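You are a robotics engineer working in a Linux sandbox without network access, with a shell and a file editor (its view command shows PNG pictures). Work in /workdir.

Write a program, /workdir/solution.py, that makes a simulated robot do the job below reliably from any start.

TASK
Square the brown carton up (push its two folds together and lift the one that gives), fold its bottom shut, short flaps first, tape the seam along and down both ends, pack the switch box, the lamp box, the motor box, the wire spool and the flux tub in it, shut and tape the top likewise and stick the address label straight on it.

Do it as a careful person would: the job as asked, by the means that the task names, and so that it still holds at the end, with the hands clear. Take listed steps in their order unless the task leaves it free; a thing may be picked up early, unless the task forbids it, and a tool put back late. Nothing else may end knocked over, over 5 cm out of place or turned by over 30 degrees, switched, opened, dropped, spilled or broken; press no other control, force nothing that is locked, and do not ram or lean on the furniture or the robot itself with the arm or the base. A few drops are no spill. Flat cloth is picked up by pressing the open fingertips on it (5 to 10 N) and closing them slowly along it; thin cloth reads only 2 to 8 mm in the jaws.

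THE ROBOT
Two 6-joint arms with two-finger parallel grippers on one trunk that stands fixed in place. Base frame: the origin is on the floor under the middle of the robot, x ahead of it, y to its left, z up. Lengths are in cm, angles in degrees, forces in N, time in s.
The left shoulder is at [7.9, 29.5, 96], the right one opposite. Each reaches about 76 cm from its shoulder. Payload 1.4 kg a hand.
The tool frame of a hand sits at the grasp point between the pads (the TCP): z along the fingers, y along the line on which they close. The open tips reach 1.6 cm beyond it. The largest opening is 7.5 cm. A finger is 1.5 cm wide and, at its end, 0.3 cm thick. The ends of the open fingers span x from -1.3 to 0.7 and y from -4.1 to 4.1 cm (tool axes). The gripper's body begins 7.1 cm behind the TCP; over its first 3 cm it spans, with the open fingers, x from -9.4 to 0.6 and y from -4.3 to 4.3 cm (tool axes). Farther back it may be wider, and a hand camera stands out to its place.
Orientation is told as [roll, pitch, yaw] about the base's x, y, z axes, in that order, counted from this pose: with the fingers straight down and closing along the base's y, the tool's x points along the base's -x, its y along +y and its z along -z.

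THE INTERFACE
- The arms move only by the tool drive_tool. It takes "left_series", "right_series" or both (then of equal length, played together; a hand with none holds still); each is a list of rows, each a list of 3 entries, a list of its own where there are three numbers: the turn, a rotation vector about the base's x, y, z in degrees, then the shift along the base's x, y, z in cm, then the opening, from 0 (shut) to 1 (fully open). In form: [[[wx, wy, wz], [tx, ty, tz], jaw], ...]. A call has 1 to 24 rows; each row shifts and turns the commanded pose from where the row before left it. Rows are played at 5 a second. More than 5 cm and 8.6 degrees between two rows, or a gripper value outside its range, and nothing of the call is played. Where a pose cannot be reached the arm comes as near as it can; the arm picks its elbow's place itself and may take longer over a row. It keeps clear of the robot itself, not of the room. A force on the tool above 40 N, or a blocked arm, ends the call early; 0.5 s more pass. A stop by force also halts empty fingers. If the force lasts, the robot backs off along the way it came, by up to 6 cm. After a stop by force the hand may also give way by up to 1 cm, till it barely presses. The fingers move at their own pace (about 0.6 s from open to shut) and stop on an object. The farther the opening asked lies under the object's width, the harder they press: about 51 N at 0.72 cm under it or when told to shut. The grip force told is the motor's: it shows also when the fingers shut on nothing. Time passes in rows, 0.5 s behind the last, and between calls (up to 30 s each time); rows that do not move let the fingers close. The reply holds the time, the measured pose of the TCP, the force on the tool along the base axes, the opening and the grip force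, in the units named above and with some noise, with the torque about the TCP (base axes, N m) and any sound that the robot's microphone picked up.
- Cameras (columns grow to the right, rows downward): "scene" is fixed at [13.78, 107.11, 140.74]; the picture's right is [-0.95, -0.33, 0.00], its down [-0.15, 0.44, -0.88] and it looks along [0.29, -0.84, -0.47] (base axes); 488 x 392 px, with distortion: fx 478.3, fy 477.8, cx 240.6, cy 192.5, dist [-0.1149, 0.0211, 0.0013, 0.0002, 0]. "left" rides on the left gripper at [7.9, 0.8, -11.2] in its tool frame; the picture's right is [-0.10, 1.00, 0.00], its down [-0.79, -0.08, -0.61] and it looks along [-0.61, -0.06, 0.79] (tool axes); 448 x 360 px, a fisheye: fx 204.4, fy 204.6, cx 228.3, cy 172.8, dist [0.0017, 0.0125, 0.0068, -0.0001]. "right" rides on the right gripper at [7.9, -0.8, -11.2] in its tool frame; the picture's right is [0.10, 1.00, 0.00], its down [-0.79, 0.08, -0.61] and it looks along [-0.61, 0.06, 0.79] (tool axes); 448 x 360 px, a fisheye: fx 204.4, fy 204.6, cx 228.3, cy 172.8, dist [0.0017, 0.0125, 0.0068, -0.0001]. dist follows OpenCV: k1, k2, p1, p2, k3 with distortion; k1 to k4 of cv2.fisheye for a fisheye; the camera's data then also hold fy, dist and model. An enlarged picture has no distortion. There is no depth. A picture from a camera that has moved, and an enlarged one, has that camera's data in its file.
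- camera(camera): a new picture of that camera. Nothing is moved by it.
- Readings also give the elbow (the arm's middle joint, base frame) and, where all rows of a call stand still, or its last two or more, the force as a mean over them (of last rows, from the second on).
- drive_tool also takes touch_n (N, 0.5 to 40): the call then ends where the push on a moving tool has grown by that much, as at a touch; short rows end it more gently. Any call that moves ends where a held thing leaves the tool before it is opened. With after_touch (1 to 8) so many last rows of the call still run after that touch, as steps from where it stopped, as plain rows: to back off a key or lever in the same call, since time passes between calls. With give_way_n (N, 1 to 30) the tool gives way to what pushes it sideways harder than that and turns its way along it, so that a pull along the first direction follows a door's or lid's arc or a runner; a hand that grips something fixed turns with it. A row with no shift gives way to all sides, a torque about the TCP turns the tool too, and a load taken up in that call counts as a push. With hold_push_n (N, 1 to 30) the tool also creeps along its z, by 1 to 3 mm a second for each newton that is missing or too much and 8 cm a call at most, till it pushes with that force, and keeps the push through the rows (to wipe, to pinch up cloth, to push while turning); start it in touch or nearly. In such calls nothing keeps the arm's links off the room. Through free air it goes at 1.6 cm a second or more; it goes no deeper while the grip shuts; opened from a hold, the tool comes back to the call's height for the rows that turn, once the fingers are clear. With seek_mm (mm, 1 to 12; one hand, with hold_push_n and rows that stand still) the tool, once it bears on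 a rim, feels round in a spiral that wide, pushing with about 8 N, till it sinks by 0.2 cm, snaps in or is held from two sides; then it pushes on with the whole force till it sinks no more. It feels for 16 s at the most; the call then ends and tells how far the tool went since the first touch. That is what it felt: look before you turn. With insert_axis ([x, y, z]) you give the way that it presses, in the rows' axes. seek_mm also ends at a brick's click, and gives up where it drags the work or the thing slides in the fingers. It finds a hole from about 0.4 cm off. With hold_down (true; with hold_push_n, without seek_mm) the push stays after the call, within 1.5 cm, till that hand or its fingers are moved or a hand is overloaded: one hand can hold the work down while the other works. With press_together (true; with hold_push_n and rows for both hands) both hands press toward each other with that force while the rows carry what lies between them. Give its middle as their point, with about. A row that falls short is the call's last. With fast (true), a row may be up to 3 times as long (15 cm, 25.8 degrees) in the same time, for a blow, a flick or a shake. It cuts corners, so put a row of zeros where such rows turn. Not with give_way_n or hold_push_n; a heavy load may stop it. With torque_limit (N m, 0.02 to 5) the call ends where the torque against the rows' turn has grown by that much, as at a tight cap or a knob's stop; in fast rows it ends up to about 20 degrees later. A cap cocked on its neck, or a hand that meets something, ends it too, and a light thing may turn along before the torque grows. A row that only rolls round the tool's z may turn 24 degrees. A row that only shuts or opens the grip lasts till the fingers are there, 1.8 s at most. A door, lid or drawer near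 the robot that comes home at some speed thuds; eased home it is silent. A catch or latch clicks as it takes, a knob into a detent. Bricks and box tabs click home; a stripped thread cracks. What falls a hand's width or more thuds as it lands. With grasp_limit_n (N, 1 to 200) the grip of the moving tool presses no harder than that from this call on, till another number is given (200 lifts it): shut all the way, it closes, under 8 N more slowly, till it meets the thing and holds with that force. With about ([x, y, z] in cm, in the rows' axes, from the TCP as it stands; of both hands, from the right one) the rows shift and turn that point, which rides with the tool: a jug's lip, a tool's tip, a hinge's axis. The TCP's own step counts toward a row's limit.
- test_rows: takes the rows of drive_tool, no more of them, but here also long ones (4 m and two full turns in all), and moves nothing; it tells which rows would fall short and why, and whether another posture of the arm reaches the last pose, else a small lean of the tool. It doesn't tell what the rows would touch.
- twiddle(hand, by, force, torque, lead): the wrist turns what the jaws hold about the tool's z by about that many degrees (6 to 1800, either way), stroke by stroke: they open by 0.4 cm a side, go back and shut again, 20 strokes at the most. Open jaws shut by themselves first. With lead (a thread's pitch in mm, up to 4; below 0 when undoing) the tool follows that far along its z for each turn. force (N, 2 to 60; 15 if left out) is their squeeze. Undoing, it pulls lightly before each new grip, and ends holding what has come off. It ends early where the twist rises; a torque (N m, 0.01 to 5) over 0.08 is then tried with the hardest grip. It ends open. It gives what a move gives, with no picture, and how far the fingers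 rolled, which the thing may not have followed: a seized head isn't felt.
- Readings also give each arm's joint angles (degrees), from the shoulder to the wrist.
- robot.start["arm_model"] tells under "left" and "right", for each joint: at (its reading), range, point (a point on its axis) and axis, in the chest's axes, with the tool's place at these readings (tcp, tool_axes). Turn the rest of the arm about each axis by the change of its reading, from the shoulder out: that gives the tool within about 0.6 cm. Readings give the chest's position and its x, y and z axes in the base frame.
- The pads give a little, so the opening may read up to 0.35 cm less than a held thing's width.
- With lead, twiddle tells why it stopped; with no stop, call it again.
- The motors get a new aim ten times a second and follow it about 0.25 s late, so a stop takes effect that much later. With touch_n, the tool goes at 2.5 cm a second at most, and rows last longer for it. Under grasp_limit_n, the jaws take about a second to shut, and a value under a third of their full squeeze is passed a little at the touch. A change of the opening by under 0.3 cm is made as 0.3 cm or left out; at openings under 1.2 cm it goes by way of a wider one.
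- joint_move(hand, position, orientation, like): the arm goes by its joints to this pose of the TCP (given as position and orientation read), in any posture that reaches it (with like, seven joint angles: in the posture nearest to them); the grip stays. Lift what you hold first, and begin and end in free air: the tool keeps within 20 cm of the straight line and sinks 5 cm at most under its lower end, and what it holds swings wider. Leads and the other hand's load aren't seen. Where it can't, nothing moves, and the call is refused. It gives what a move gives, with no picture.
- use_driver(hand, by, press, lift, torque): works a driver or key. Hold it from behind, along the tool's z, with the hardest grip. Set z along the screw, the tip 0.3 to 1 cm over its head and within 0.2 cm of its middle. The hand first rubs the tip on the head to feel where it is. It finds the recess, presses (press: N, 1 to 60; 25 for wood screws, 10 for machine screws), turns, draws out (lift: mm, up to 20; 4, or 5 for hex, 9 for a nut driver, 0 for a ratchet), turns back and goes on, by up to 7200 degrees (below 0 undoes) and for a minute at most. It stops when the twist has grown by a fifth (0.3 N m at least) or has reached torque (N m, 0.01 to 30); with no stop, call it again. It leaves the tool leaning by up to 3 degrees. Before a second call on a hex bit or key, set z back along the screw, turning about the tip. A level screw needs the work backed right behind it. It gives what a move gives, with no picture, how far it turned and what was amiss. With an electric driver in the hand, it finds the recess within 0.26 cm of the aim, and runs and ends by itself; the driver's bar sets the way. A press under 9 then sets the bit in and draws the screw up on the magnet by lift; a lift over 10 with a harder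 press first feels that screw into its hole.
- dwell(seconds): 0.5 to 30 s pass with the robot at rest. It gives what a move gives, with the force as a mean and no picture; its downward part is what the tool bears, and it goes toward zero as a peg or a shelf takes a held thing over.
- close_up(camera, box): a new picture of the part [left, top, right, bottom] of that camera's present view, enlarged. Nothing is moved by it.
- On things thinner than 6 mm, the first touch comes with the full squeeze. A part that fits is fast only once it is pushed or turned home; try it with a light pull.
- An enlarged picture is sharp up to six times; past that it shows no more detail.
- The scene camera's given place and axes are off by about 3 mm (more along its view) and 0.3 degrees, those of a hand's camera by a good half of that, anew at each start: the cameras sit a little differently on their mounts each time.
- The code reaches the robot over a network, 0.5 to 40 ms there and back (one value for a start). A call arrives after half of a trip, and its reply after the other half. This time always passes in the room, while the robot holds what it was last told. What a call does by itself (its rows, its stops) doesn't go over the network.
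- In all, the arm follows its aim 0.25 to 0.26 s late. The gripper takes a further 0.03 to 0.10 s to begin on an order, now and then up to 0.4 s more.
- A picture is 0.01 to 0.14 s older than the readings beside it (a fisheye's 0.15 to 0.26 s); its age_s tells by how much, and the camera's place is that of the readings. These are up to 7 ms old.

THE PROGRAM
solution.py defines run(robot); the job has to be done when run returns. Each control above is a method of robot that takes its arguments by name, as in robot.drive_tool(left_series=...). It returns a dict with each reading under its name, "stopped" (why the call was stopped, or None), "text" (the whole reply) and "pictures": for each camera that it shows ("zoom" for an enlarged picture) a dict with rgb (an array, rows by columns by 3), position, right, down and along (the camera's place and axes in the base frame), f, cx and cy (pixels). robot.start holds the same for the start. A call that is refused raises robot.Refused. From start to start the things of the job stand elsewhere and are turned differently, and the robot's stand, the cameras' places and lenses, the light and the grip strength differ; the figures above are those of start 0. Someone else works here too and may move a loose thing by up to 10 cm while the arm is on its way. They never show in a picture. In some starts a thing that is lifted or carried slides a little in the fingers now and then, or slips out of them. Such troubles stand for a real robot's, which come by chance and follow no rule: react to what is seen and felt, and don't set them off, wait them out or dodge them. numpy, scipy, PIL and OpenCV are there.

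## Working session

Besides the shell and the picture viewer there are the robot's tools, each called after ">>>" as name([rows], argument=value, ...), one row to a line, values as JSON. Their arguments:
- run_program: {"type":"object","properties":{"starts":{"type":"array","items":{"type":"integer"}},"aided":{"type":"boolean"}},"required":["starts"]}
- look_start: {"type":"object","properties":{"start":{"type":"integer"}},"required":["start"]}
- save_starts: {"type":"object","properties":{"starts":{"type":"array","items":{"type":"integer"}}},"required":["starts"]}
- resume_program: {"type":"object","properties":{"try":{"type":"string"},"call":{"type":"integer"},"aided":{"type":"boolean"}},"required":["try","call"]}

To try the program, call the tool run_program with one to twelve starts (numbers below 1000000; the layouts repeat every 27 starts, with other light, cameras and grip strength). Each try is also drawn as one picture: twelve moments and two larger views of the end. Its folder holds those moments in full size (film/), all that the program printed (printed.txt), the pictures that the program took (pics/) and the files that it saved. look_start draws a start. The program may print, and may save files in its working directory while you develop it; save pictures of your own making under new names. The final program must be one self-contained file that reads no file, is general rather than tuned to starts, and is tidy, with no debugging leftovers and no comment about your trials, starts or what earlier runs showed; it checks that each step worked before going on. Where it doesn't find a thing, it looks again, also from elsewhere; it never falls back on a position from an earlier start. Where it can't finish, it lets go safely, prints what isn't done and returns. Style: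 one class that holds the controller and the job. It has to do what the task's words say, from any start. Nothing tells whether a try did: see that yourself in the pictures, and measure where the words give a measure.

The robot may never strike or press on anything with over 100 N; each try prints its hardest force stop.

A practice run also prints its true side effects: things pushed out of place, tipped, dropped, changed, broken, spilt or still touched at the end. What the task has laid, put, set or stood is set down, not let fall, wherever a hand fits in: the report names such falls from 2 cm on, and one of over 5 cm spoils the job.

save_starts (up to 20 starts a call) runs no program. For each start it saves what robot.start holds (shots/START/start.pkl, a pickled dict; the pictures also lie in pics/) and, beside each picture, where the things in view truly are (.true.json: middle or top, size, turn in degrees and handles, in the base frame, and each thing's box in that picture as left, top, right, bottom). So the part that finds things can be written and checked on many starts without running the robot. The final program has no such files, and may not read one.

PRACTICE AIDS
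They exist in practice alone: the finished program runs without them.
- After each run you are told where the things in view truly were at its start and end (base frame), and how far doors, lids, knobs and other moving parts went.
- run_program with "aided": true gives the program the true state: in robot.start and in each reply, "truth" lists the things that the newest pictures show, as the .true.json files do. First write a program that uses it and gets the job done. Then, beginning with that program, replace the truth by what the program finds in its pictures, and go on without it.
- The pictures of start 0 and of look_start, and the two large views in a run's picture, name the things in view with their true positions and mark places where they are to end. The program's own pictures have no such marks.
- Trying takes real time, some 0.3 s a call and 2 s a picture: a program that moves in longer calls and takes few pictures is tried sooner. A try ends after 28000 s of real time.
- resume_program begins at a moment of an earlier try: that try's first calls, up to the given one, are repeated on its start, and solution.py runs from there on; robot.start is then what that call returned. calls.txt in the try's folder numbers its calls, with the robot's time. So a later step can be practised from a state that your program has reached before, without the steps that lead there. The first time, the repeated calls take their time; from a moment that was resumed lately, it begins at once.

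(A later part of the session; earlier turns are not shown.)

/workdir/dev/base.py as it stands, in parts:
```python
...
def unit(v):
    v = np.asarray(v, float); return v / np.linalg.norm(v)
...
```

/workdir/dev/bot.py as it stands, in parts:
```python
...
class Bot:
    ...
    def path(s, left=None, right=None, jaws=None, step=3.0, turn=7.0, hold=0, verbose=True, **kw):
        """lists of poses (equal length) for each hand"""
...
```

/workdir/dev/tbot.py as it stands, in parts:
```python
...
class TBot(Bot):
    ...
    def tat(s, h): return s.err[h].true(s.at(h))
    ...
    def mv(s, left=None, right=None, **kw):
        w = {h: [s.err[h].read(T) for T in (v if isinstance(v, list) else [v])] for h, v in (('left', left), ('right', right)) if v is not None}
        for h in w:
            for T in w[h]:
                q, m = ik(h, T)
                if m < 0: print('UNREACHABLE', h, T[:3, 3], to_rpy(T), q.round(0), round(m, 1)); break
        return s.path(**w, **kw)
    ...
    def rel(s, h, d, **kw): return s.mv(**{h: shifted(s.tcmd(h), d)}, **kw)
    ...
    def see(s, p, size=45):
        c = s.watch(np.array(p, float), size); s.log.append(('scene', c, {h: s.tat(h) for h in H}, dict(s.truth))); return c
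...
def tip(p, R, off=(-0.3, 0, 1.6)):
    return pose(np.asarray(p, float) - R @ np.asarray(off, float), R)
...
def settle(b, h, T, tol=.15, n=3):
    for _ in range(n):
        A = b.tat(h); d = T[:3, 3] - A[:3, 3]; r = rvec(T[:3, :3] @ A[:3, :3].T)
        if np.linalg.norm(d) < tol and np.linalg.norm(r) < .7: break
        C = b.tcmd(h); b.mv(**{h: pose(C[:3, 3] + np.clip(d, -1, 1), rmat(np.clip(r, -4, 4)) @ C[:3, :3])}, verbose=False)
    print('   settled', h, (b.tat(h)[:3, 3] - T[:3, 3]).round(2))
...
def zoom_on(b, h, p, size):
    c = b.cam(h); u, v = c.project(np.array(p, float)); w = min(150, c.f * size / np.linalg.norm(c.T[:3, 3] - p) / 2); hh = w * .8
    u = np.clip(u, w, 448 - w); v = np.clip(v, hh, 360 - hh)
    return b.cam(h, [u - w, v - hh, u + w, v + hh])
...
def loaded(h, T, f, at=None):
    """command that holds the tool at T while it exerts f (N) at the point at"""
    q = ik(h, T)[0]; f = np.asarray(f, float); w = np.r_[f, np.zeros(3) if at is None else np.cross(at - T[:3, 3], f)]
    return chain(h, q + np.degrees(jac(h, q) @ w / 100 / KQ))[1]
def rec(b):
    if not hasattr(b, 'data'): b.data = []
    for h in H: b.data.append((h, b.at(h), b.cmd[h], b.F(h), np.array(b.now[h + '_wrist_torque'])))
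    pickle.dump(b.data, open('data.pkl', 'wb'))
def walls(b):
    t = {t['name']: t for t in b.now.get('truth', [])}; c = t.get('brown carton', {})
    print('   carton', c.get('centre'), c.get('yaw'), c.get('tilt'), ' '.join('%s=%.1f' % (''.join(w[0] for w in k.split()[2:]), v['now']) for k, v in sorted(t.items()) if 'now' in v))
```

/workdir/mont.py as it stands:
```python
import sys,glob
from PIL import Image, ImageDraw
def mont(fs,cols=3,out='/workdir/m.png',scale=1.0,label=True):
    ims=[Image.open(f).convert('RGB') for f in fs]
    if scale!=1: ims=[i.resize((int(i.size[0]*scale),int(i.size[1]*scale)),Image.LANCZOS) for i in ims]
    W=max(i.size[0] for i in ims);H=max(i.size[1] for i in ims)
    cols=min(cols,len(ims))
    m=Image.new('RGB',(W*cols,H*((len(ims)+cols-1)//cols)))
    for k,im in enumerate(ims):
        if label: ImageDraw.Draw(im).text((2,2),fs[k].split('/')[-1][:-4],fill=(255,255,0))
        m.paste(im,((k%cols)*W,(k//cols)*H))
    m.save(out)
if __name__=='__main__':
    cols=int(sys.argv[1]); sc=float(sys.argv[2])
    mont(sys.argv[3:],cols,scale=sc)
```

>>> resume_program(try="010_start1", call=4, aided=true)

```text
start 1: the program ran to its end; ended at 34 s after 30 calls; force stops 0; side effects: none; picture: runs/012_start1/film.png
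truly, at the start (base frame, cm): brown carton middle [52.3, 15.6, 74.2], turned -91.0 degrees; switch box middle [48.6, 40.3, 75.6], turned -82.0 degrees; brown carton inside top [47.3, 15.6, 81.8], turned -91.0 degrees; lamp box middle [56.7, 44.7, 75.7], turned 7.0 degrees; motor box middle [56.8, 37.1, 76.1], turned 2.0 degrees; wire spool middle [40.8, 43.7, 75.8], turned 95.0 degrees; flux tub middle [41.6, 35.7, 76.3], turned -85.0 degrees; address label middle [60.3, -36.1, 81.5], turned -87.0 degrees; brown carton back bottom flap middle [42.8, 0.7, 75.1], turned to 0.0 degrees (shut 90.0, open 0.0); brown carton front bottom flap middle [42.9, 15.7, 74.2], turned to 0.0 degrees (shut 90.0, open 0.0); brown carton left bottom flap middle [43.3, 18.7, 74.8], turned to 0.0 degrees (shut 90.0, open 0.0); brown carton back wall middle [52.1, 0.6, 75.1], turned to 178.0 degrees (shut 90.0, open 0.0); brown carton left wall middle [52.3, 18.6, 74.8], turned to 2.0 degrees (shut 90.0, open 0.0); order tray middle [49.1, 40.3, 74.6], turned -85.0 degrees; blue tape gun middle [51.7, -18.1, 76.9], turned 11.0 degrees; brown carton back top flap middle [61.5, 0.5, 75.1], turned to 0.0 degrees (shut 90.0, open 0.0)
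truly, at the end (base frame, cm): brown carton middle [43.4, 14.4, 74.2], turned -87.0 degrees; switch box middle [48.6, 40.3, 75.6], turned -82.0 degrees; brown carton inside top [38.5, 14.1, 81.8], turned -87.0 degrees; lamp box middle [56.7, 44.7, 75.7], turned 7.0 degrees; motor box middle [56.8, 37.1, 76.1], turned 2.0 degrees; wire spool middle [40.8, 43.7, 75.8], turned 95.0 degrees; flux tub middle [41.6, 35.7, 76.3], turned -85.0 degrees; address label middle [60.3, -36.1, 81.5], turned -87.0 degrees; brown carton left wall middle [43.3, 17.4, 74.8], turned to 2.0 degrees (shut 90.0, open 0.0); brown carton left bottom flap middle [34.3, 16.9, 74.8], turned to 0.0 degrees (shut 90.0, open 0.0); brown carton front bottom flap middle [34.1, 13.8, 74.2], turned to 0.1 degrees (shut 90.0, open 0.0); brown carton back wall middle [44.3, -0.6, 75.1], turned to 178.0 degrees (shut 90.0, open 0.0); brown carton left top flap middle [52.2, 17.9, 74.8], turned to 0.0 degrees (shut 90.0, open 0.0); brown carton back bottom flap middle [34.9, -1.1, 75.1], turned to 0.0 degrees (shut 90.0, open 0.0); brown carton right wall middle [44.5, -3.6, 74.4], turned to 2.0 degrees (shut 90.0, open 0.0); brown carton front top flap middle [52.8, 14.9, 74.2], turned to 0.0 degrees (shut 90.0, open 0.0)
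truly, parts that move: brown carton back bottom flap turns from 90 (shut) to 0 (open) degrees: 0 at the start, 0 to 0 on the way, 0 at the end; brown carton front bottom flap turns from 90 (shut) to 0 (open) degrees: 0 at the start, 0 to 0.1 on the way, 0.1 at the end; brown carton left bottom flap turns from 90 (shut) to 0 (open) degrees: 0 at the start, 0 to 0 on the way, 0 at the end; brown carton back wall turns from 90 (shut) to 0 (open) degrees: 178 at the start, 178 to 178 on the way, 178 at the end; brown carton left wall turns from 90 (shut) to 0 (open) degrees: 2 at the start, 2 to 2 on the way, 2 at the end; brown carton back top flap turns from 90 (shut) to 0 (open) degrees: 0 at the start, 0 to 0 on the way, 0 at the end; brown carton left top flap turns from 90 (shut) to 0 (open) degrees: 0 at the start, 0 to 0 on the way, 0 at the end; brown carton front top flap turns from 90 (shut) to 0 (open) degrees: 0 at the start, 0 to 0 on the way, 0 at the end
7.0 0 bbf=0.0 bw=178.0 fbf=0.1 lbf=0.0 ltf=0.0 lw=2.0 rbf=0.0 rw=2.0
#14 t25  l [41.2 21.  78.4] [-49.   2.   0.] e [-0.1 -0.1  0.1] [-0. -0.  0.] F [ 1.4 -0.4 -0.9] w 0.0 
#14 t25  r [42.  -2.6 80.6] [ 58. -18.  14.] e [0.  0.  0.2] [-0.  0. -0.] F [0.4 0.2 0.4] w 0.0 
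   carton [43.4, 14.4, 74.2] -87.0 0 bbf=0.0 bw=178.0 fbf=0.1 lbf=0.0 ltf=0.0 lw=2.0 rbf=0.0 rw=2.0
#15 t27  l [40.7 19.1 79.7] [-54.   4.  -0.] e [ 0.  -0.1  0.2] [-0. -0.  0.] F [-3.  -0.9  1.2] w 0.0 
#15 t27  r [41.6 -1.2 81.8] [ 61. -19.  15.] e [0.3 0.1 0.3] [-0.  0. -0.] F [ 1.6  1.  -0.5] w 0.0 
   carton [43.4, 14.4, 74.2] -87.0 0 bbf=0.0 bw=178.0 fbf=0.1 lbf=0.0 ltf=0.0 lw=2.0 rbf=0.0 rw=2.0
#20 t28  l [40.7 19.1 79.8] [-54.   4.  -0.] e [-0.1 -0.1  0.1] [-0.  0.  0.] F [-0.9 -0.2  0.1] w 0.0 
#20 t28  r [41.4 -1.3 82.3] [ 61. -19.  15.] e [0.1 0.1 0.1] [ 0.  0. -0.] F [ 1.9  0.  -0.1] w 0.0 
   carton [43.4, 14.4, 74.2] -87.0 0 bbf=0.0 bw=178.0 fbf=0.1 lbf=0.0 ltf=0.0 lw=2.0 rbf=0.0 rw=2.0
#21 t29  l [40.7 19.1 79.9] [-54.   4.  -0.] e [-0.1 -0.1  0. ] [-0.  0.  0.] F [-0.4  0.6  0.9] w 0.0 
#21 t29  r [41.1 -1.3 83. ] [ 61. -18.  16.] e [-0.1  0.1  0.2] [0. 1. 0.] F [ 0.3 -0.7 -0.8] w 0.0 
   carton [43.4, 14.4, 74.2] -87.0 0 bbf=0.0 bw=178.0 fbf=0.1 lbf=0.0 ltf=0.0 lw=2.0 rbf=0.0 rw=2.0
#22 t30  l [40.7 19.1 80. ] [-54.   4.  -0.] e [-0.2 -0.1 -0.1] [-0.  0. -0.] F [-0.9  0.1 -0.1] w 0.0 
#22 t30  r [41.1 -1.3 83.6] [ 60. -18.  16.] e [-0.   0.1  0.1] [0. 1. 0.] F [ 0.6  0.  -0.8] w 0.0 
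   carton [43.4, 14.4, 74.2] -87.0 0 bbf=0.0 bw=178.0 fbf=0.1 lbf=0.0 ltf=0.0 lw=2.0 rbf=0.0 rw=2.0
#23 t31  l [40.9 19.  80.3] [-55.   4.  -0.] e [-0.1 -0.1 -0.1] [-0.  0. -0.] F [ 0.7  0.1 -0.6] w 0.0 
#23 t31  r [41.  -1.1 84.7] [ 59. -18.  15.] e [-0.   0.1  0.2] [ 0.  1. -0.] F [-0.7  0.5  0. ] w 0.0 
   carton [43.4, 14.4, 74.2] -87.0 0 bbf=0.0 bw=178.0 fbf=0.1 lbf=0.0 ltf=0.0 lw=2.0 rbf=0.0 rw=2.0
#24 t32  l [41.  19.  80.8] [-55.   4.  -0.] e [-0.1 -0.1  0. ] [-0.  0. -0.] F [-0.8 -0.7 -0.2] w 0.0 
#24 t32  r [41.  -0.7 85.7] [ 57. -18.  16.] e [0.  0.1 0.2] [0. 0. 0.] F [1.3 0.  0.1] w 0.0 
   carton [43.4, 14.4, 74.2] -87.0 0 bbf=0.0 bw=178.0 fbf=0.1 lbf=0.0 ltf=0.0 lw=2.0 rbf=0.0 rw=2.0
#25 t34  l [41.1 19.  81. ] [-55.   4.   0.] e [-0.2 -0.1 -0.2] [-0.  1.  0.] F [ 0.4  0.6 -0.6] w 0.0 
#25 t34  r [40.9  0.1 86.9] [ 55. -17.  16.] e [0.  0.  0.1] [0. 1. 0.] F [ 0.3  1.1 -1.4] w 0.0 
   carton [43.4, 14.4, 74.2] -87.0 0 bbf=0.0 bw=178.0 fbf=0.1 lbf=0.0 ltf=0.0 lw=2.0 rbf=0.0 rw=2.0
```

```bash
cd /workdir; head -40 runs/012_start1/printed.txt | cut -c1-150;  python3 mont.py 3 1 runs/012_start1/pics/*zoom.png
```

```text
   carton [43.7, 17.3, 74.2] -88.0 0 bbf=0.0 btf=0.0 bw=178.0 fbf=0.1 ftf=0.0 lbf=0.0 ltf=0.0 lw=2.0
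#4 t14  l [43.6 29.9 75.3] [-30.  -5.   0.] e [ 0.2 -0.1  0.6] [-0. -0.  0.] F [-1.   0.   1.4] w 0.0 
#4 t14  r [ 44.1 -10.9  76. ] [ 46. -16.  10.] e [0.6 0.4 1.7] [ 1. -1.  0.] F [-2.9 -0.8  4.5] w 0.0 
touch 73.89582351589151 75.02661626876075
#5 t16  l [43.6 29.2 75.3] [-30.  -5.   0.] e [0.2 0.1 0.3] [-0. -0.  0.] F [ 2.3  1.7 -1. ] w 0.0 
#5 t16  r [ 43.6 -10.1  76.8] [ 46. -15.  10.] e [0.  0.1 0.2] [0. 0. 0.] F [ 1.8 -0.3 -0.8] w 0.0 
   settled right [0.04 0.03 0.05]
#8 t19  r [43.5 -8.8 76.8] [ 45. -15.  10.] e [-0.   0.1  0.5] [1. 1. 0.] F [ 0.3 -0.3  0.4] w 0.0 
[43.62 -7.24 75.73]
   carton [43.7, 17.3, 74.2] -88.0 0 bw=178.0 lbf=0.0 ltf=0.0 lw=2.0 rbf=0.0 rw=2.0
#11 t21  l [43.  27.3 75.7] [-34.  -4.  -0.] e [0.  0.2 0.2] [ 0. -0. -0.] F [-0.2  1.  -0.8] w 0.0 
#11 t21  r [43.2 -7.1 77.7] [ 48. -16.  11.] e [-0.   0.1  0.1] [ 0.  0. -0.] F [ 1.5 -0.3 -1.7] w 0.0 
   carton [43.5, 16.0, 74.3] -87.0 1 bbf=0.0 btf=0.0 bw=178.0 lbf=0.0 ltf=0.0 lw=2.0 rbf=0.0 rw=2.0
#12 t22  l [42.5 25.  76.6] [-39.  -2.  -0.] e [ 0.1 -0.   0.2] [-0. -0.  0.] F [ 0.4  0.4 -0.2] w 0.0 
#12 t22  r [43.  -5.7 78.7] [ 52. -17.  12.] e [ 0.1 -0.   0.2] [-0.  0. -0.] F [ 1.1  0.  -0.4] w 0.0 
   carton [43.4, 14.4, 74.2] -87.0 0 bbf=0.0 btf=0.0 bw=178.0 lbf=0.0 ltf=0.0 lw=2.0 rbf=0.0 rw=2.0
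#13 t24  l [41.8 23.  77.4] [-44.  -0.   0.] e [ 0.  -0.   0.2] [-0. -0.  0.] F [ 1.7  0.3 -0.2] w 0.0 
#13 t24  r [42.5 -4.1 79.7] [ 55. -18.  13.] e [0.  0.  0.2] [-0.  0. -0.] F [ 1.3 -0.1  0. ] w 0.0 
   carton [43.4, 14.4, 74.2] -87.0 0 bbf=0.0 bw=178.0 fbf=0.1 lbf=0.0 ltf=0.0 lw=2.0 rbf=0.0 rw=2.0
#14 t25  l [41.2 21.  78.4] [-49.   2.   0.] e [-0.1 -0.1  0.1] [-0. -0.  0.] F [ 1.4 -0.4 -0.9] w 0.0 
#14 t25  r [42.  -2.6 80.6] [ 58. -18.  14.] e [0.  0.  0.2] [-0.  0. -0.] F [0.4 0.2 0.4] w 0.0 
   carton [43.4, 14.4, 74.2] -87.0 0 bbf=0.0 bw=178.0 fbf=0.1 lbf=0.0 ltf=0.0 lw=2.0 rbf=0.0 rw=2.0
#15 t27  l [40.7 19.1 79.7] [-54.   4.  -0.] e [ 0.  -0.1  0.2] [-0. -0.  0.] F [-3.  -0.9  1.2] w 0.0 
#15 t27  r [41.6 -1.2 81.8] [ 61. -19.  15.] e [0.3 0.1 0.3] [-0.  0. -0.] F [ 1.6  1.  -0.5] w 0.0 
   carton [43.4, 14.4, 74.2] -87.0 0 bbf=0.0 bw=178.0 fbf=0.1 lbf=0.0 ltf=0.0 lw=2.0 rbf=0.0 rw=2.0
#20 t28  l [40.7 19.1 79.8] [-54.   4.  -0.] e [-0.1 -0.1  0.1] [-0.  0.  0.] F [-0.9 -0.2  0.1] w 0.0 
#20 t28  r [41.4 -1.3 82.3] [ 61. -19.  15.] e [0.1 0.1 0.1] [ 0.  0. -0.] F [ 1.9  0.  -0.1] w 0.0 
   carton [43.4, 14.4, 74.2] -87.0 0 bbf=0.0 bw=178.0 fbf=0.1 lbf=0.0 ltf=0.0 lw=2.0 rbf=0.0 rw=2.0
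#21 t29  l [40.7 19.1 79.9] [-54.   4.  -0.] e [-0.1 -0.1  0. ] [-0.  0.  0.] F [-0.4  0.6  0.9] w 0.0 
#21 t29  r [41.1 -1.3 83. ] [ 61. -18.  16.] e [-0.1  0.1  0.2] [0. 1. 0.] F [ 0.3 -0.7 -0.8] w 0.0 
   carton [43.4, 14.4, 74.2] -87.0 0 bbf=0.0 bw=178.0 fbf=0.1 lbf=0.0 ltf=0.0 lw=2.0 rbf=0.0 rw=2.0
#22 t30  l [40.7 19.1 80. ] [-54.   4.  -0.] e [-0.2 -0.1 -0.1] [-0.  0. -0.] F [-0.9  0.1 -0.1] w 0.0 
#22 t30  r [41.1 -1.3 83.6] [ 60. -18.  16.] e [-0.   0.1  0.1] [0. 1. 0.] F [ 0.6  0.  -0.8] w 0.0 
   carton [43.4, 14.4, 74.2] -87.0 0 bbf=0.0 bw=178.0 fbf=0.1 lbf=0.0 ltf=0.0 lw=2.0 rbf=0.0 rw=2.0
#23 t31  l [40.9 19.  80.3] [-55.   4.  -0.] e [-0.1 -0.1 -0.1] [-0.  0. -0.] F [ 0.7  0.1 -0.6] w 0.0 
#23 t31  r [41.  -1.1 84.7] [ 59. -18.  15.] e [-0.   0.1  0.2] [ 0.  1. -0.] F [-0.7  0.5  0. ] w 0.0 
   carton [43.4, 14.4, 74.2] -87.0 0 bbf=0.0 bw=178.0 fbf=0.1 lbf=0.0 ltf=0.0 lw=2.0 rbf=0.0 rw=2.0
#24 t32  l [41.  19.  80.8] [-55.   4.  -0.] e [-0.1 -0.1  0. ] [-0.  0. -0.] F [-0.8 -0.7 -0.2] w 0.0 
#24 t32  r [41.  -0.7 85.7] [ 57. -18.  16.] e [0.  0.1 0.2] [0. 0. 0.] F [1.3 0.  0.1] w 0.0 
   carton [43.4, 14.4, 74.2] -87.0 0 bbf=0.0 bw=178.0 fbf=0.1 lbf=0.0 ltf=0.0 lw=2.0 rbf=0.0 rw=2.0
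```

View /workdir/m.png

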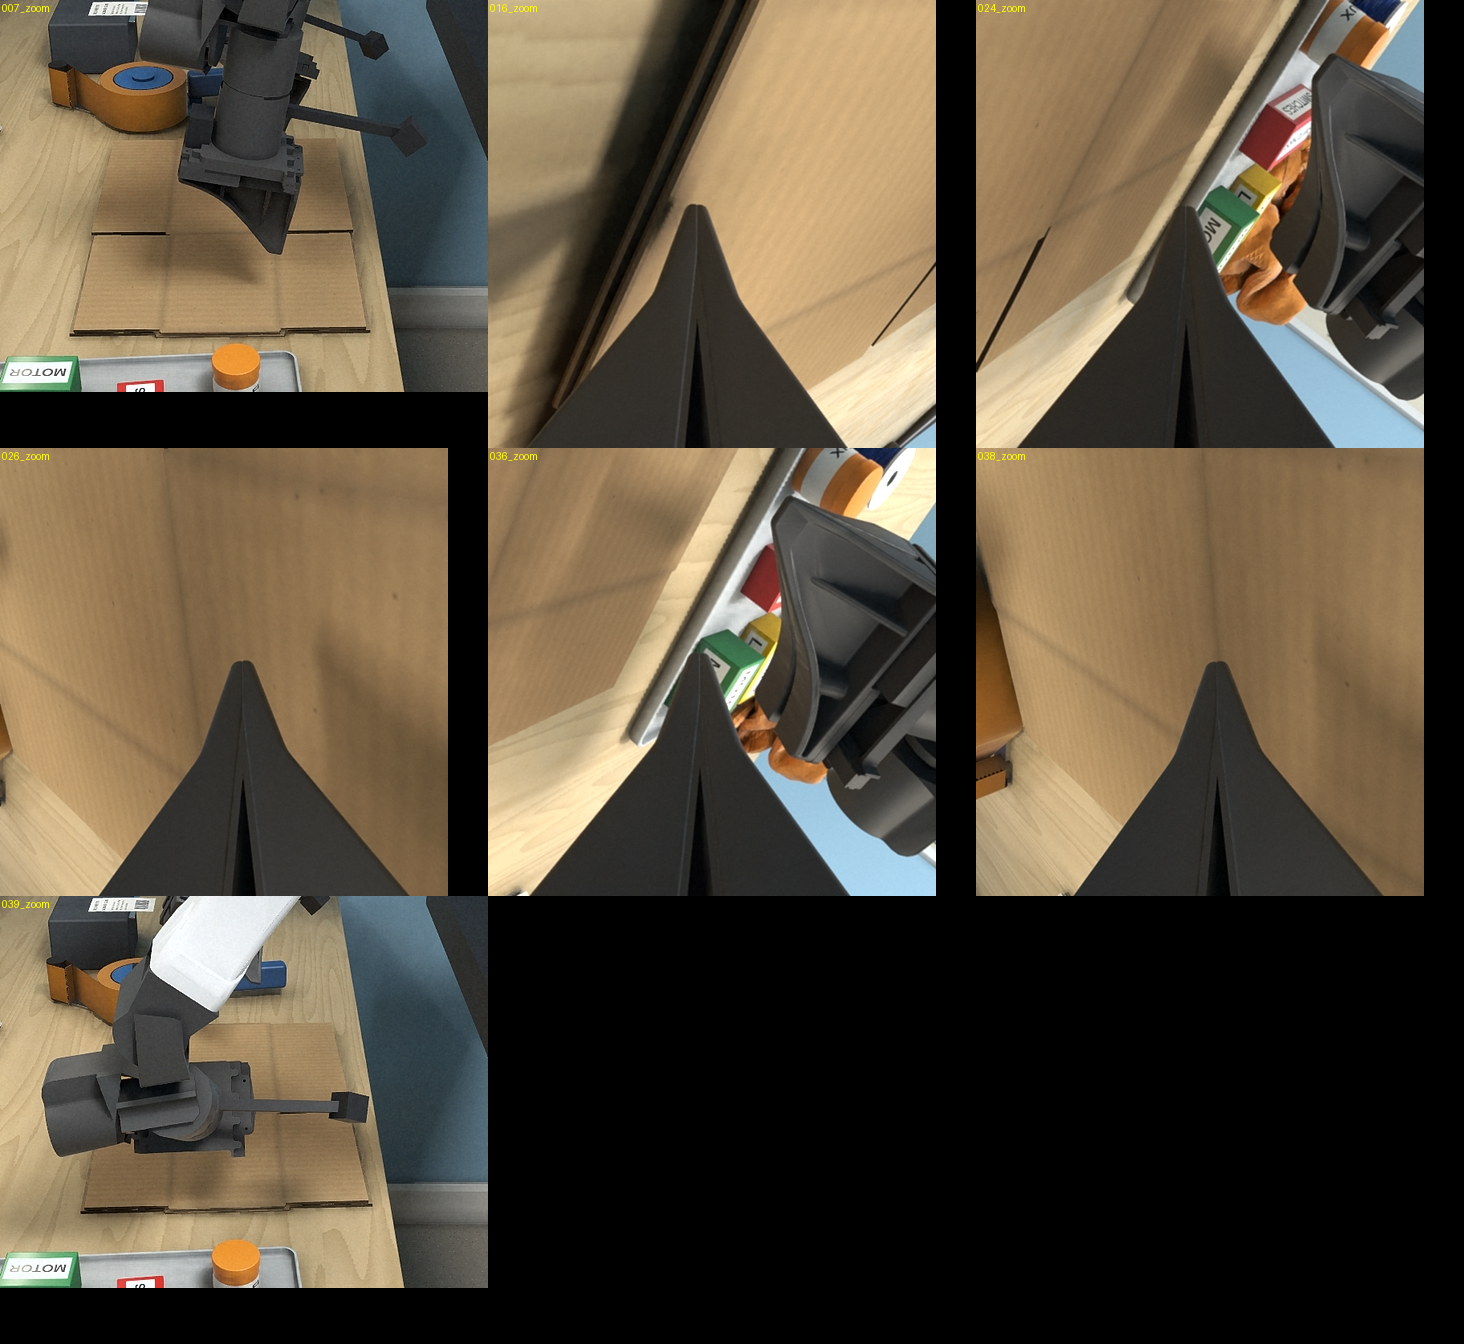

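```bash
cd /workdir; cat > solution.py <<'E'
import sys; sys.path.insert(0,'/workdir/dev')
from tbot import *
def run(robot):
    b=TBot(robot,1); b.see([42,8,76],50); walls(b)
    p,yaw=b.T('brown carton'); x=p[0]-3; y=p[1]
    RL=rpy(-22,0,0); RR=rpy(35,5,10)
    oL=(-.15,-.15,1.85); oR=(-.15,.15,1.85)
    b.mv(left=tip([x,y+11.5,80],RL,oL),right=tip([x+.8,y-26.6,80],RR,oR),verbose=False)
    b.mv(left=tip([x,y+11.5,73.1],RL,oL),right=tip([x+.8,y-26.6,73.1],RR,oR),step=.7,hold=2); rec(b)
    zl=app(b.tat('left'),oL)[2]; zr=app(b.tat('right'),oR)[2]; print('touch',zl,zr)
    zr+=.65
    T=tip([x+.8,y-26.2,zr],RR,oR); b.mv(left=tip([x,y+10.4,zl-.6],RL,oL),right=T,step=.5); settle(b,'right',T,tol=.07,n=5)
    b.rel('right',[0,1.5,0],step=.3); print(app(b.tat('right'),oR)); zoom_on(b,'right',app(b.tat('right'),oR),8); walls(b)
    PL=app(b.tat('left'),oL); PR=app(b.tat('right'),oR)
    def push(F,th):
        t=np.radians(th); C=PR+[0,15*(1-np.cos(t)),15*np.sin(t)]; u=unit(PL-C)
        b.mv(left=loaded('left',tip(PL,RL,oL),-u*F-Z*3,PL),right=loaded('right',tip(C,RR,oR),u*F,C),step=.5,hold=1); rec(b); walls(b)
        return np.linalg.norm(b.F('right'))>F*.3-3
    for F in (3,6,10,15,20,25):
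        if not push(F,0): return
    zoom_on(b,'right',app(b.tat('right'),oR),8);zoom_on(b,'left',app(b.tat('left'),oL),8)
    for th in (4,8,12,18,25,35):
        if not push(25,th): return
    zoom_on(b,'right',app(b.tat('right'),oR),8);zoom_on(b,'left',app(b.tat('left'),oL),8);b.see([42,8,76],50)
E
```

```text
(no output)
```

>>> resume_program(try="010_start1", call=4, aided=true)

```text
start 1: the program ran to its end; ended at 28 s after 17 calls; force stops 0; side effects: none; picture: runs/013_start1/film.png
truly, at the start (base frame, cm): brown carton middle [52.3, 15.6, 74.2], turned -91.0 degrees; switch box middle [48.6, 40.3, 75.6], turned -82.0 degrees; brown carton inside top [47.3, 15.6, 81.8], turned -91.0 degrees; lamp box middle [56.7, 44.7, 75.7], turned 7.0 degrees; motor box middle [56.8, 37.1, 76.1], turned 2.0 degrees; wire spool middle [40.8, 43.7, 75.8], turned 95.0 degrees; flux tub middle [41.6, 35.7, 76.3], turned -85.0 degrees; address label middle [60.3, -36.1, 81.5], turned -87.0 degrees; brown carton back bottom flap middle [42.8, 0.7, 75.1], turned to 0.0 degrees (shut 90.0, open 0.0); brown carton front bottom flap middle [42.9, 15.7, 74.2], turned to 0.0 degrees (shut 90.0, open 0.0); brown carton left bottom flap middle [43.3, 18.7, 74.8], turned to 0.0 degrees (shut 90.0, open 0.0); brown carton back wall middle [52.1, 0.6, 75.1], turned to 178.0 degrees (shut 90.0, open 0.0); brown carton left wall middle [52.3, 18.6, 74.8], turned to 2.0 degrees (shut 90.0, open 0.0); order tray middle [49.1, 40.3, 74.6], turned -85.0 degrees; blue tape gun middle [51.7, -18.1, 76.9], turned 11.0 degrees; brown carton back top flap middle [61.5, 0.5, 75.1], turned to 0.0 degrees (shut 90.0, open 0.0)
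truly, at the end (base frame, cm): brown carton middle [43.4, 13.8, 74.2], turned -84.0 degrees; switch box middle [48.6, 40.3, 75.6], turned -82.0 degrees; brown carton inside top [38.5, 13.2, 81.8], turned -84.0 degrees; lamp box middle [56.7, 44.7, 75.7], turned 7.0 degrees; motor box middle [56.8, 37.1, 76.1], turned 2.0 degrees; wire spool middle [40.8, 43.7, 75.8], turned 95.0 degrees; flux tub middle [41.6, 35.7, 76.3], turned -85.0 degrees; address label middle [60.3, -36.1, 81.5], turned -87.0 degrees; brown carton back wall middle [45.1, -1.1, 75.1], turned to 178.0 degrees (shut 90.0, open 0.0); brown carton right wall middle [45.5, -4.1, 74.4], turned to 2.0 degrees (shut 90.0, open 0.0); brown carton left wall middle [43.1, 16.8, 74.8], turned to 2.0 degrees (shut 90.0, open 0.0); brown carton back bottom flap middle [35.8, -2.2, 75.1], turned to 0.0 degrees (shut 90.0, open 0.0); brown carton right bottom flap middle [36.5, -5.1, 74.4], turned to 0.0 degrees (shut 90.0, open 0.0); brown carton left bottom flap middle [34.2, 15.8, 74.8], turned to 0.0 degrees (shut 90.0, open 0.0); brown carton front bottom flap middle [34.1, 12.7, 74.2], turned to 0.1 degrees (shut 90.0, open 0.0); brown carton left top flap middle [52.0, 17.8, 74.8], turned to 0.0 degrees (shut 90.0, open 0.0)
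truly, parts that move: brown carton back bottom flap turns from 90 (shut) to 0 (open) degrees: 0 at the start, 0 to 0 on the way, 0 at the end; brown carton front bottom flap turns from 90 (shut) to 0 (open) degrees: 0 at the start, 0 to 0.1 on the way, 0.1 at the end; brown carton left bottom flap turns from 90 (shut) to 0 (open) degrees: 0 at the start, 0 to 0 on the way, 0 at the end; brown carton back wall turns from 90 (shut) to 0 (open) degrees: 178 at the start, 178 to 178 on the way, 178 at the end; brown carton left wall turns from 90 (shut) to 0 (open) degrees: 2 at the start, 2 to 2 on the way, 2 at the end; brown carton back top flap turns from 90 (shut) to 0 (open) degrees: 0 at the start, 0 to 0 on the way, 0 at the end; brown carton left top flap turns from 90 (shut) to 0 (open) degrees: 0 at the start, 0 to 0 on the way, 0 at the end; brown carton front top flap turns from 90 (shut) to 0 (open) degrees: 0 at the start, 0 to 0 on the way, 0 at the end
   carton [43.7, 17.3, 74.2] -88.0 0 bbf=0.0 btf=0.0 bw=178.0 fbf=0.1 ftf=0.0 lbf=0.0 ltf=0.0 lw=2.0
#4 t14  l [40.7 29.5 75.4] [-22.  -0.   0.] e [ 0.1 -0.1  0.6] [-0. -0.  0.] F [-0.7 -0.3  2.2] w 0.0 
#4 t14  r [42.3 -9.7 76.8] [37.  3. 10.] e [0.6 0.8 2.2] [ 2. -1.  0.] F [-3.   0.7  6.4] w 0.0 
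touch 73.7083281185395 75.37481749919044
#5 t16  l [40.7 29.2 75.4] [-22.  -0.   0.] e [0.2 0.7 0.6] [ 0. -0.  0.] F [-0.2  3.1  3.7] w 0.0 
#5 t16  r [41.6 -9.8 77.5] [36.  5. 10.] e [-0.1  0.3  0.1] [ 1.  1. -0.] F [ 1.1 -0.3 -0.8] w 0.0 
   settled right [-0.07  0.03 -0.06]
#11 t21  r [41.6 -8.7 77.5] [35.  5. 10.] e [0.  0.  0.5] [ 0.  0. -0.] F [ 2.5 -0.4 -1.6] w 0.0 
[41.41 -7.49 76.02]
   carton [43.7, 17.3, 74.2] -88.0 0 bbf=0.0 bw=178.0 fbf=0.1 lbf=0.0 lw=2.0 rbf=0.0 rw=2.0
#14 t23  l [40.5 28.3 75.4] [-24.   0.  -0.] e [0.1 0.1 0.3] [ 0. -0.  0.] F [-0.5 -0.3  0.7] w 0.0 
#14 t23  r [41.6 -7.4 78.1] [38.  4. 10.] e [-0.   0.1  0.2] [ 0.  0. -0.] F [ 3.1  0.8 -1. ] w 0.0 
   carton [43.7, 17.2, 74.2] -88.0 0 bbf=0.0 bw=178.0 fbf=0.1 lbf=0.0 ltf=0.0 lw=2.0 rbf=0.0 rw=2.0
#15 t24  l [40.3 26.9 75.7] [-27.   1.  -0.] e [0.  0.1 0.3] [-0. -0.  0.] F [-3.8  0.   0.5] w 0.0 
#15 t24  r [41.7 -6.4 78.7] [40.  4. 11.] e [ 0.1 -0.   0.3] [-0.  0. -0.] F [-0.2 -0.6 -0.5] w 0.0 
   carton [43.5, 15.9, 74.2] -86.0 0 bbf=0.0 bw=178.0 fbf=0.1 lbf=0.0 ltf=0.0 lw=2.0 rbf=0.0 rw=2.0
#16 t26  l [40.  25.3 76.3] [-31.   2.   0.] e [0.  0.1 0.2] [0. 0. 0.] F [-1.6  0.6 -0.1] w 0.0 
#16 t26  r [41.8 -4.8 79.5] [43.  3. 12.] e [0.2 0.  0.3] [-0.  0. -0.] F [ 0.6  0.4 -0.2] w 0.0 
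   carton [43.5, 14.3, 74.5] -84.0 2 bbf=0.0 bw=178.0 fbf=0.1 lbf=0.0 ltf=0.0 lw=2.0 rbf=0.0 rw=2.0
#17 t28  l [39.7 23.1 77.2] [-37.   3.  -0.] e [0.1 0.  0.3] [-0. -0.  0.] F [ 0.3 -0.2 -0.2] w 0.0 
#17 t28  r [41.5 -3.  80.3] [47.  2. 13.] e [0.  0.1 0.2] [ 0.  0. -0.] F [0.3 0.1 0.1] w 0.0 
   carton [43.4, 13.8, 74.2] -84.0 0 bbf=0.0 bw=178.0 fbf=0.1 lbf=0.0 ltf=0.0 lw=2.0 rbf=0.0 rw=2.0
```

```bash
cd /workdir; sed -i 's/RR=rpy(35,5,10)/RR=rpy(28,-15,0)/; s/x=p\[0\]-3/x=p[0]-1/' solution.py
```

```text
(no output)
```

>>> resume_program(try="010_start1", call=4, aided=true)

```text
start 1: the program ran to its end; ended at 27 s after 17 calls; force stops 0; side effects: parcel is still touched; parcel left is still touched; picture: runs/014_start1/film.png
truly, at the start (base frame, cm): brown carton middle [52.3, 15.6, 74.2], turned -91.0 degrees; switch box middle [48.6, 40.3, 75.6], turned -82.0 degrees; brown carton inside top [47.3, 15.6, 81.8], turned -91.0 degrees; lamp box middle [56.7, 44.7, 75.7], turned 7.0 degrees; motor box middle [56.8, 37.1, 76.1], turned 2.0 degrees; wire spool middle [40.8, 43.7, 75.8], turned 95.0 degrees; flux tub middle [41.6, 35.7, 76.3], turned -85.0 degrees; address label middle [60.3, -36.1, 81.5], turned -87.0 degrees; brown carton back bottom flap middle [42.8, 0.7, 75.1], turned to 0.0 degrees (shut 90.0, open 0.0); brown carton front bottom flap middle [42.9, 15.7, 74.2], turned to 0.0 degrees (shut 90.0, open 0.0); brown carton left bottom flap middle [43.3, 18.7, 74.8], turned to 0.0 degrees (shut 90.0, open 0.0); brown carton back wall middle [52.1, 0.6, 75.1], turned to 178.0 degrees (shut 90.0, open 0.0); brown carton left wall middle [52.3, 18.6, 74.8], turned to 2.0 degrees (shut 90.0, open 0.0);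 order tray middle [49.1, 40.3, 74.6], turned -85.0 degrees; blue tape gun middle [51.7, -18.1, 76.9], turned 11.0 degrees; brown carton back top flap middle [61.5, 0.5, 75.1], turned to 0.0 degrees (shut 90.0, open 0.0)
truly, at the end (base frame, cm): brown carton middle [43.4, 12.0, 74.9], turned -84.0 degrees; switch box middle [48.6, 40.3, 75.6], turned -82.0 degrees; brown carton inside top [38.5, 11.1, 82.5], turned -84.0 degrees; lamp box middle [56.7, 44.7, 75.7], turned 7.0 degrees; motor box middle [56.8, 37.1, 76.1], turned 2.0 degrees; wire spool middle [40.8, 43.7, 75.8], turned 95.0 degrees; flux tub middle [41.6, 35.7, 76.3], turned -85.0 degrees; address label middle [60.3, -36.1, 81.5], turned -87.0 degrees; brown carton back wall middle [44.9, -2.9, 75.1], turned to 178.0 degrees (shut 90.0, open 0.0); brown carton right wall middle [45.2, -5.9, 74.3], turned to 2.0 degrees (shut 90.0, open 0.0); brown carton back bottom flap middle [35.6, -3.9, 75.1], turned to 0.0 degrees (shut 90.0, open 0.0); brown carton left wall middle [43.1, 15.0, 75.6], turned to 2.0 degrees (shut 90.0, open 0.0); brown carton left bottom flap middle [34.1, 14.0, 75.6], turned to 0.0 degrees (shut 90.0, open 0.0); brown carton back top flap middle [54.2, -2.0, 75.1], turned to 0.0 degrees (shut 90.0, open 0.0); brown carton left top flap middle [52.0, 15.9, 75.6], turned to 0.0 degrees (shut 90.0, open 0.0); brown carton front bottom flap middle [34.0, 11.0, 74.9], turned to 0.1 degrees (shut 90.0, open 0.0)
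truly, parts that move: brown carton back bottom flap turns from 90 (shut) to 0 (open) degrees: 0 at the start, 0 to 0 on the way, 0 at the end; brown carton front bottom flap turns from 90 (shut) to 0 (open) degrees: 0 at the start, 0 to 0.1 on the way, 0.1 at the end; brown carton left bottom flap turns from 90 (shut) to 0 (open) degrees: 0 at the start, 0 to 0 on the way, 0 at the end; brown carton back wall turns from 90 (shut) to 0 (open) degrees: 178 at the start, 178 to 178 on the way, 178 at the end; brown carton left wall turns from 90 (shut) to 0 (open) degrees: 2 at the start, 2 to 2 on the way, 2 at the end; brown carton back top flap turns from 90 (shut) to 0 (open) degrees: 0 at the start, 0 to 0 on the way, 0 at the end; brown carton left top flap turns from 90 (shut) to 0 (open) degrees: 0 at the start, 0 to 0 on the way, 0 at the end; brown carton front top flap turns from 90 (shut) to 0 (open) degrees: 0 at the start, 0 to 0 on the way, 0 at the end
   carton [43.7, 17.3, 74.2] -88.0 0 bbf=0.0 btf=0.0 bw=178.0 fbf=0.1 ftf=0.0 lbf=0.0 ltf=0.0 lw=2.0
#4 t14  l [42.7 29.5 75.4] [-22.  -0.   0.] e [ 0.2 -0.1  0.6] [-0. -0.  0.] F [0.1 0.  2.5] w 0.0 
#4 t14  r [ 43.2 -10.1  75.6] [ 29. -15.  -0.] e [0.2 0.2 1. ] [ 1. -0. -0.] F [-1.1  0.3  3.6] w 0.0 
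touch 73.70058623516101 74.09224963690343
#5 t15  l [42.7 29.1 75.3] [-22.  -0.   1.] e [0.2 0.6 0.6] [ 0. -0.  1.] F [1.9 3.  3.2] w 0.0 
#5 t15  r [42.9 -9.8 76.3] [ 29. -15.  -0.] e [-0.1  0.1  0.1] [1. 0. 0.] F [ 0.1 -0.6 -1.2] w 0.0 
   settled right [-0.18  0.08 -0.05]
#11 t21  r [43.1 -8.6 76.6] [ 28. -15.   0.] e [0.1 0.  0.5] [ 0.  0. -0.] F [-1.2 -0.2  0.2] w 0.0 
[43.64 -7.58 75.1 ]
   carton [43.7, 17.6, 74.2] -88.0 0 bw=178.0 lbf=0.0 ltf=0.0 lw=2.0 rbf=0.0 rw=2.0
#14 t22  l [42.6 28.2 75.3] [-24.   0.  -0.] e [0.1 0.2 0.4] [ 0. -0.  0.] F [-0.9 -0.1  0.6] w 0.0 
#14 t22  r [43.1 -7.2 77.4] [ 31. -15.   1.] e [0.  0.  0.1] [-0.  0. -0.] F [ 0.   0.7 -0.9] w 0.0 
   carton [43.7, 17.1, 74.2] -88.0 0 bbf=0.0 bw=178.0 lbf=0.0 ltf=0.0 lw=2.0 rbf=0.0 rw=2.0
#15 t24  l [42.4 26.8 75.6] [-27.   1.  -0.] e [0.1 0.1 0.2] [ 0. -0.  0.] F [-0.3  0.5  0.7] w 0.0 
#15 t24  r [43.1 -6.  78. ] [ 34. -15.   1.] e [ 0.1 -0.1  0.2] [ 0.  0. -0.] F [ 1.   0.7 -0.4] w 0.0 
   carton [43.7, 15.7, 74.2] -88.0 0 bbf=0.0 btf=0.0 bw=178.0 lbf=0.0 ltf=0.0 lw=2.0 rbf=0.0 rw=2.0
#16 t25  l [42.1 25.1 76.1] [-31.   1.  -0.] e [0.1 0.2 0.1] [ 0. -1.  0.] F [-1.9  0.8 -0.1] w 0.0 
#16 t25  r [42.8 -4.3 78.9] [ 38. -16.   2.] e [ 0.  -0.2  0.1] [-0.  1. -0.] F [0.9 0.6 0.1] w 0.0 
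   carton [43.6, 13.9, 74.4] -87.0 1 bbf=0.0 btf=0.0 bw=178.0 lbf=0.0 ltf=0.0 lw=2.0 rbf=0.0 rw=2.0
#17 t27  l [41.5 23.2 76.7] [-35.   4.  -0.] e [-0.1  0.4 -0.1] [ 1.  0. -0.] F [ 0.2  1.9 -1.7] w 0.0 
#17 t27  r [42.3 -2.1 80.1] [ 42. -16.   3.] e [-0.1  0.   0. ] [-0.  1. -0.] F [ 1.   0.3 -0.9] w 0.0 
   carton [43.4, 12.0, 74.9] -84.0 3 bbf=0.0 btf=0.0 bw=178.0 lbf=0.0 ltf=0.0 lw=2.0 rbf=0.0 rw=2.0
```

```bash
cd /workdir; cat > solution.py <<'E'
import sys; sys.path.insert(0,'/workdir/dev')
from tbot import *
def run(robot):
    b=TBot(robot,1); b.see([42,8,76],50); walls(b)
    p,yaw=b.T('brown carton'); x=p[0]-.5; y=p[1]
    RL=rpy(-36,0,0); RR=rpy(-3,0,0)
    o=(-.15,0,1.85)
    b.mv(left=tip([x,y+11.5,80],RL,o),right=tip([x+1,y-26.8,80],RR,o),verbose=False)
    b.mv(left=tip([x,y+11.5,73.1],RL,o),right=tip([x+1,y-26.8,73.3],RR,o),step=.7,hold=2); rec(b)
    b.mv(left=tip([x,y+10.2,73.1],RL,o),right=tip([x+1,y-25,73.5],RR,o),step=.5,hold=2); rec(b)
    PL=app(b.tat('left'),o); PR=app(b.tat('right'),o); print(PL,PR)
    def push(F,th):
        t=np.radians(th); C=PR+[0,15*(1-np.cos(t)),15*np.sin(t)]; u=unit(PL-C-Z*.8)
        b.mv(left=loaded('left',tip(PL,RL,o),-u*F-Z*(3+.1*F),PL),right=loaded('right',tip(C,RR,o),u*F,C+Z),step=.5,hold=1); rec(b); walls(b)
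        return np.linalg.norm(b.F('right'))>F*.3-2
    for F,th in ((4,0),(7,0),(7,3),(10,4),(15,4),(20,4),(25,4),(25,7),(25,10),(25,14),(25,20),(20,30)):
        if not push(F,th): break
    zoom_on(b,'right',app(b.tat('right'),o),8);zoom_on(b,'left',app(b.tat('left'),o),8);b.see([42,8,76],50)
E
```

```text
(no output)
```

>>> resume_program(try="010_start1", call=4, aided=true)

```text
start 1: the program ran to its end; ended at 36 s after 22 calls; force stops 0; side effects: parcel is still touched; parcel right is still touched; parcel back is still touched; picture: runs/015_start1/film.png
truly, at the start (base frame, cm): brown carton middle [52.3, 15.6, 74.2], turned -91.0 degrees; switch box middle [48.6, 40.3, 75.6], turned -82.0 degrees; brown carton inside top [47.3, 15.6, 81.8], turned -91.0 degrees; lamp box middle [56.7, 44.7, 75.7], turned 7.0 degrees; motor box middle [56.8, 37.1, 76.1], turned 2.0 degrees; wire spool middle [40.8, 43.7, 75.8], turned 95.0 degrees; flux tub middle [41.6, 35.7, 76.3], turned -85.0 degrees; address label middle [60.3, -36.1, 81.5], turned -87.0 degrees; brown carton back bottom flap middle [42.8, 0.7, 75.1], turned to 0.0 degrees (shut 90.0, open 0.0); brown carton front bottom flap middle [42.9, 15.7, 74.2], turned to 0.0 degrees (shut 90.0, open 0.0); brown carton left bottom flap middle [43.3, 18.7, 74.8], turned to 0.0 degrees (shut 90.0, open 0.0); brown carton back wall middle [52.1, 0.6, 75.1], turned to 178.0 degrees (shut 90.0, open 0.0); brown carton left wall middle [52.3, 18.6, 74.8], turned to 2.0 degrees (shut 90.0, open 0.0); order tray middle [49.1, 40.3, 74.6], turned -85.0 degrees; blue tape gun middle [51.7, -18.1, 76.9], turned 11.0 degrees; brown carton back top flap middle [61.5, 0.5, 75.1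], turned to 0.0 degrees (shut 90.0, open 0.0)
truly, at the end (base frame, cm): brown carton middle [43.8, 18.0, 76.4], turned -88.0 degrees; switch box middle [48.6, 40.3, 75.6], turned -82.0 degrees; brown carton inside top [38.8, 19.4, 83.9], turned -88.0 degrees; lamp box middle [56.7, 44.7, 75.7], turned 7.0 degrees; motor box middle [56.8, 37.1, 76.1], turned 2.0 degrees; wire spool middle [40.8, 43.7, 75.8], turned 95.0 degrees; flux tub middle [41.6, 35.7, 76.3], turned -85.0 degrees; address label middle [60.3, -36.1, 81.5], turned -87.0 degrees; brown carton right wall middle [44.5, 0.4, 80.4], turned to 2.0 degrees (shut 90.0, open 0.0); brown carton left wall middle [43.7, 21.1, 76.4], turned to 2.0 degrees (shut 90.0, open 0.0); brown carton back wall middle [44.4, 3.5, 80.4], turned to 178.0 degrees (shut 90.0, open 0.0); brown carton right bottom flap middle [35.5, 0.1, 80.4], turned to 0.0 degrees (shut 90.0, open 0.0); brown carton left bottom flap middle [34.7, 20.7, 76.5], turned to 0.0 degrees (shut 90.0, open 0.0); brown carton left top flap middle [52.7, 21.4, 76.4], turned to 0.0 degrees (shut 90.0, open 0.0); order tray middle [49.1, 40.3, 74.6], turned -85.0 degrees; brown carton back bottom flap middle [35.0, 3.2, 80.4], turned to 0.0 degrees (shut 90.0, open 0.0)
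truly, parts that move: brown carton back bottom flap turns from 90 (shut) to 0 (open) degrees: 0 at the start, 0 to 0 on the way, 0 at the end; brown carton front bottom flap turns from 90 (shut) to 0 (open) degrees: 0 at the start, 0 to 0.1 on the way, 0.1 at the end; brown carton left bottom flap turns from 90 (shut) to 0 (open) degrees: 0 at the start, 0 to 0 on the way, 0 at the end; brown carton back wall turns from 90 (shut) to 0 (open) degrees: 178 at the start, 178 to 178 on the way, 178 at the end; brown carton left wall turns from 90 (shut) to 0 (open) degrees: 2 at the start, 2 to 2 on the way, 2 at the end; brown carton back top flap turns from 90 (shut) to 0 (open) degrees: 0 at the start, 0 to 0 on the way, 0 at the end; brown carton left top flap turns from 90 (shut) to 0 (open) degrees: 0 at the start, 0 to 0 on the way, 0 at the end; brown carton front top flap turns from 90 (shut) to 0 (open) degrees: 0 at the start, 0 to 0 on the way, 0 at the end
9.1  0. ] w 0.0 
   carton [43.7, 17.7, 74.5] -89.0 1 bbf=0.0 btf=0.0 bw=178.0 lbf=0.0 ltf=0.0 lw=2.0
#10 t24  l [43.3 28.7 75.3] [-37.   0.   0.] e [ 1.1  5.1 -1.2] [10. -4.  0.] F [-4.1 11.6  5. ] w 0.0 
#10 t24  r [44.1 -7.3 77.1] [-2.  0.  0.] e [-0.6 -8.5 -1.4] [-17.   4.  -1.] F [ -6.9 -18.6   0.8] w 0.0 
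   carton [43.7, 17.7, 74.6] -88.0 2 bbf=0.0 btf=0.0 bw=178.0 lbf=0.0 ltf=0.0 lw=2.0
#11 t27  l [43.3 28.5 75.3] [-37.   0.   0.] e [ 1.6  6.7 -2.1] [14. -6.  0.] F [ 3.1 22.   2.2] w 0.0 
#11 t27  r [44.  -7.1 77.2] [-2.  0.  1.] e [ -0.6 -11.2  -2.3] [-22.   4.  -2.] F [  7.2 -14.2  -0.1] w 0.0 
   carton [43.7, 17.7, 74.6] -89.0 2 bbf=0.0 btf=0.0 bw=178.0 lbf=0.0 ltf=0.0 lw=2.0
#12 t29  l [43.3 28.4 75.3] [-38.   0.   0.] e [ 2.   8.3 -3. ] [18. -8. -0.] F [ 0.8 23.6  2.8] w 0.0 
#12 t29  r [43.9 -7.  77.1] [-1.  0.  1.] e [ -0.3 -13.9  -3.6] [-28.   5.  -3.] F [  0.8 -22.5   0.9] w 0.0 
   carton [43.7, 17.7, 74.6] -89.0 2 bbf=0.0 btf=0.0 bw=178.0 lbf=0.0 ltf=0.0 lw=2.0
#13 t30  l [43.3 28.4 75.3] [-38.   0.   0.] e [ 1.9  8.3 -3.2] [18. -8. -1.] F [-3.3 23.3  2.8] w 0.0 
#13 t30  r [43.9 -7.  77.2] [-1.  1.  1.] e [ -0.3 -13.9  -4.1] [-28.   5.  -3.] F [ -0.6 -23.1   0. ] w 0.0 
   carton [43.7, 17.7, 74.6] -89.0 2 bbf=0.0 btf=0.0 bw=178.0 lbf=0.0 ltf=0.0 lw=2.0
#14 t31  l [43.3 28.4 75.4] [-38.   0.   0.] e [ 1.9  8.3 -3.4] [19. -7. -1.] F [ 0.8 23.8  1.5] w 0.0 
#14 t31  r [44.1 -6.8 78.4] [-2.  1.  1.] e [ -0.  -13.8  -3.4] [-28.   4.  -3.] F [  0.8 -23.5   1.7] w 0.0 
   carton [43.8, 17.7, 75.0] -88.0 4 bbf=0.0 btf=0.0 bw=178.0 lbf=0.0 ltf=0.0 lw=2.0
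#15 t32  l [43.3 28.4 75.4] [-38.   0.   0.] e [ 1.8  8.4 -3.6] [19. -8. -1.] F [-2.7 21.8  1. ] w 0.0 
#15 t32  r [44.  -6.8 79. ] [-2.  1.  1.] e [  0.  -13.9  -3.5] [-28.   4.  -3.] F [  0.3 -23.5   1.8] w 0.0 
   carton [43.8, 17.7, 75.1] -88.0 5 bbf=0.0 btf=0.0 bw=178.0 lbf=0.0 ltf=0.0 lw=2.0
#16 t34  l [43.3 28.4 75.4] [-38.   0.   1.] e [ 1.8  8.4 -4. ] [19. -7. -1.] F [-0.3 23.5  0.1] w 0.0 
#16 t34  r [44.  -6.6 80.4] [-2.  1.  1.] e [  0.2 -14.   -3.1] [-27.   4.  -3.] F [  1.  -24.1   1.8] w 0.0 
   carton [43.7, 17.8, 75.5] -88.0 7 bbf=0.0 btf=0.0 bw=178.0 lbf=0.0 ltf=0.0 lw=2.0
#17 t35  l [43.3 28.5 75.4] [-37.   0.   0.] e [ 1.4  6.9 -3.2] [16. -6. -0.] F [-1.4 18.1 -1.5] w 0.0 
#17 t35  r [44.4 -6.  83.4] [-3.  0.  0.] e [  0.3 -11.6  -0.8] [-22.   3.  -2.] F [  5.2 -17.    4.3] w 0.0 
   carton [43.8, 18.0, 76.4] -88.0 12 bbf=0.0 btf=0.0 bw=178.0 fbf=0.1 lbf=0.0 ltf=0.0 lw=2.0
```

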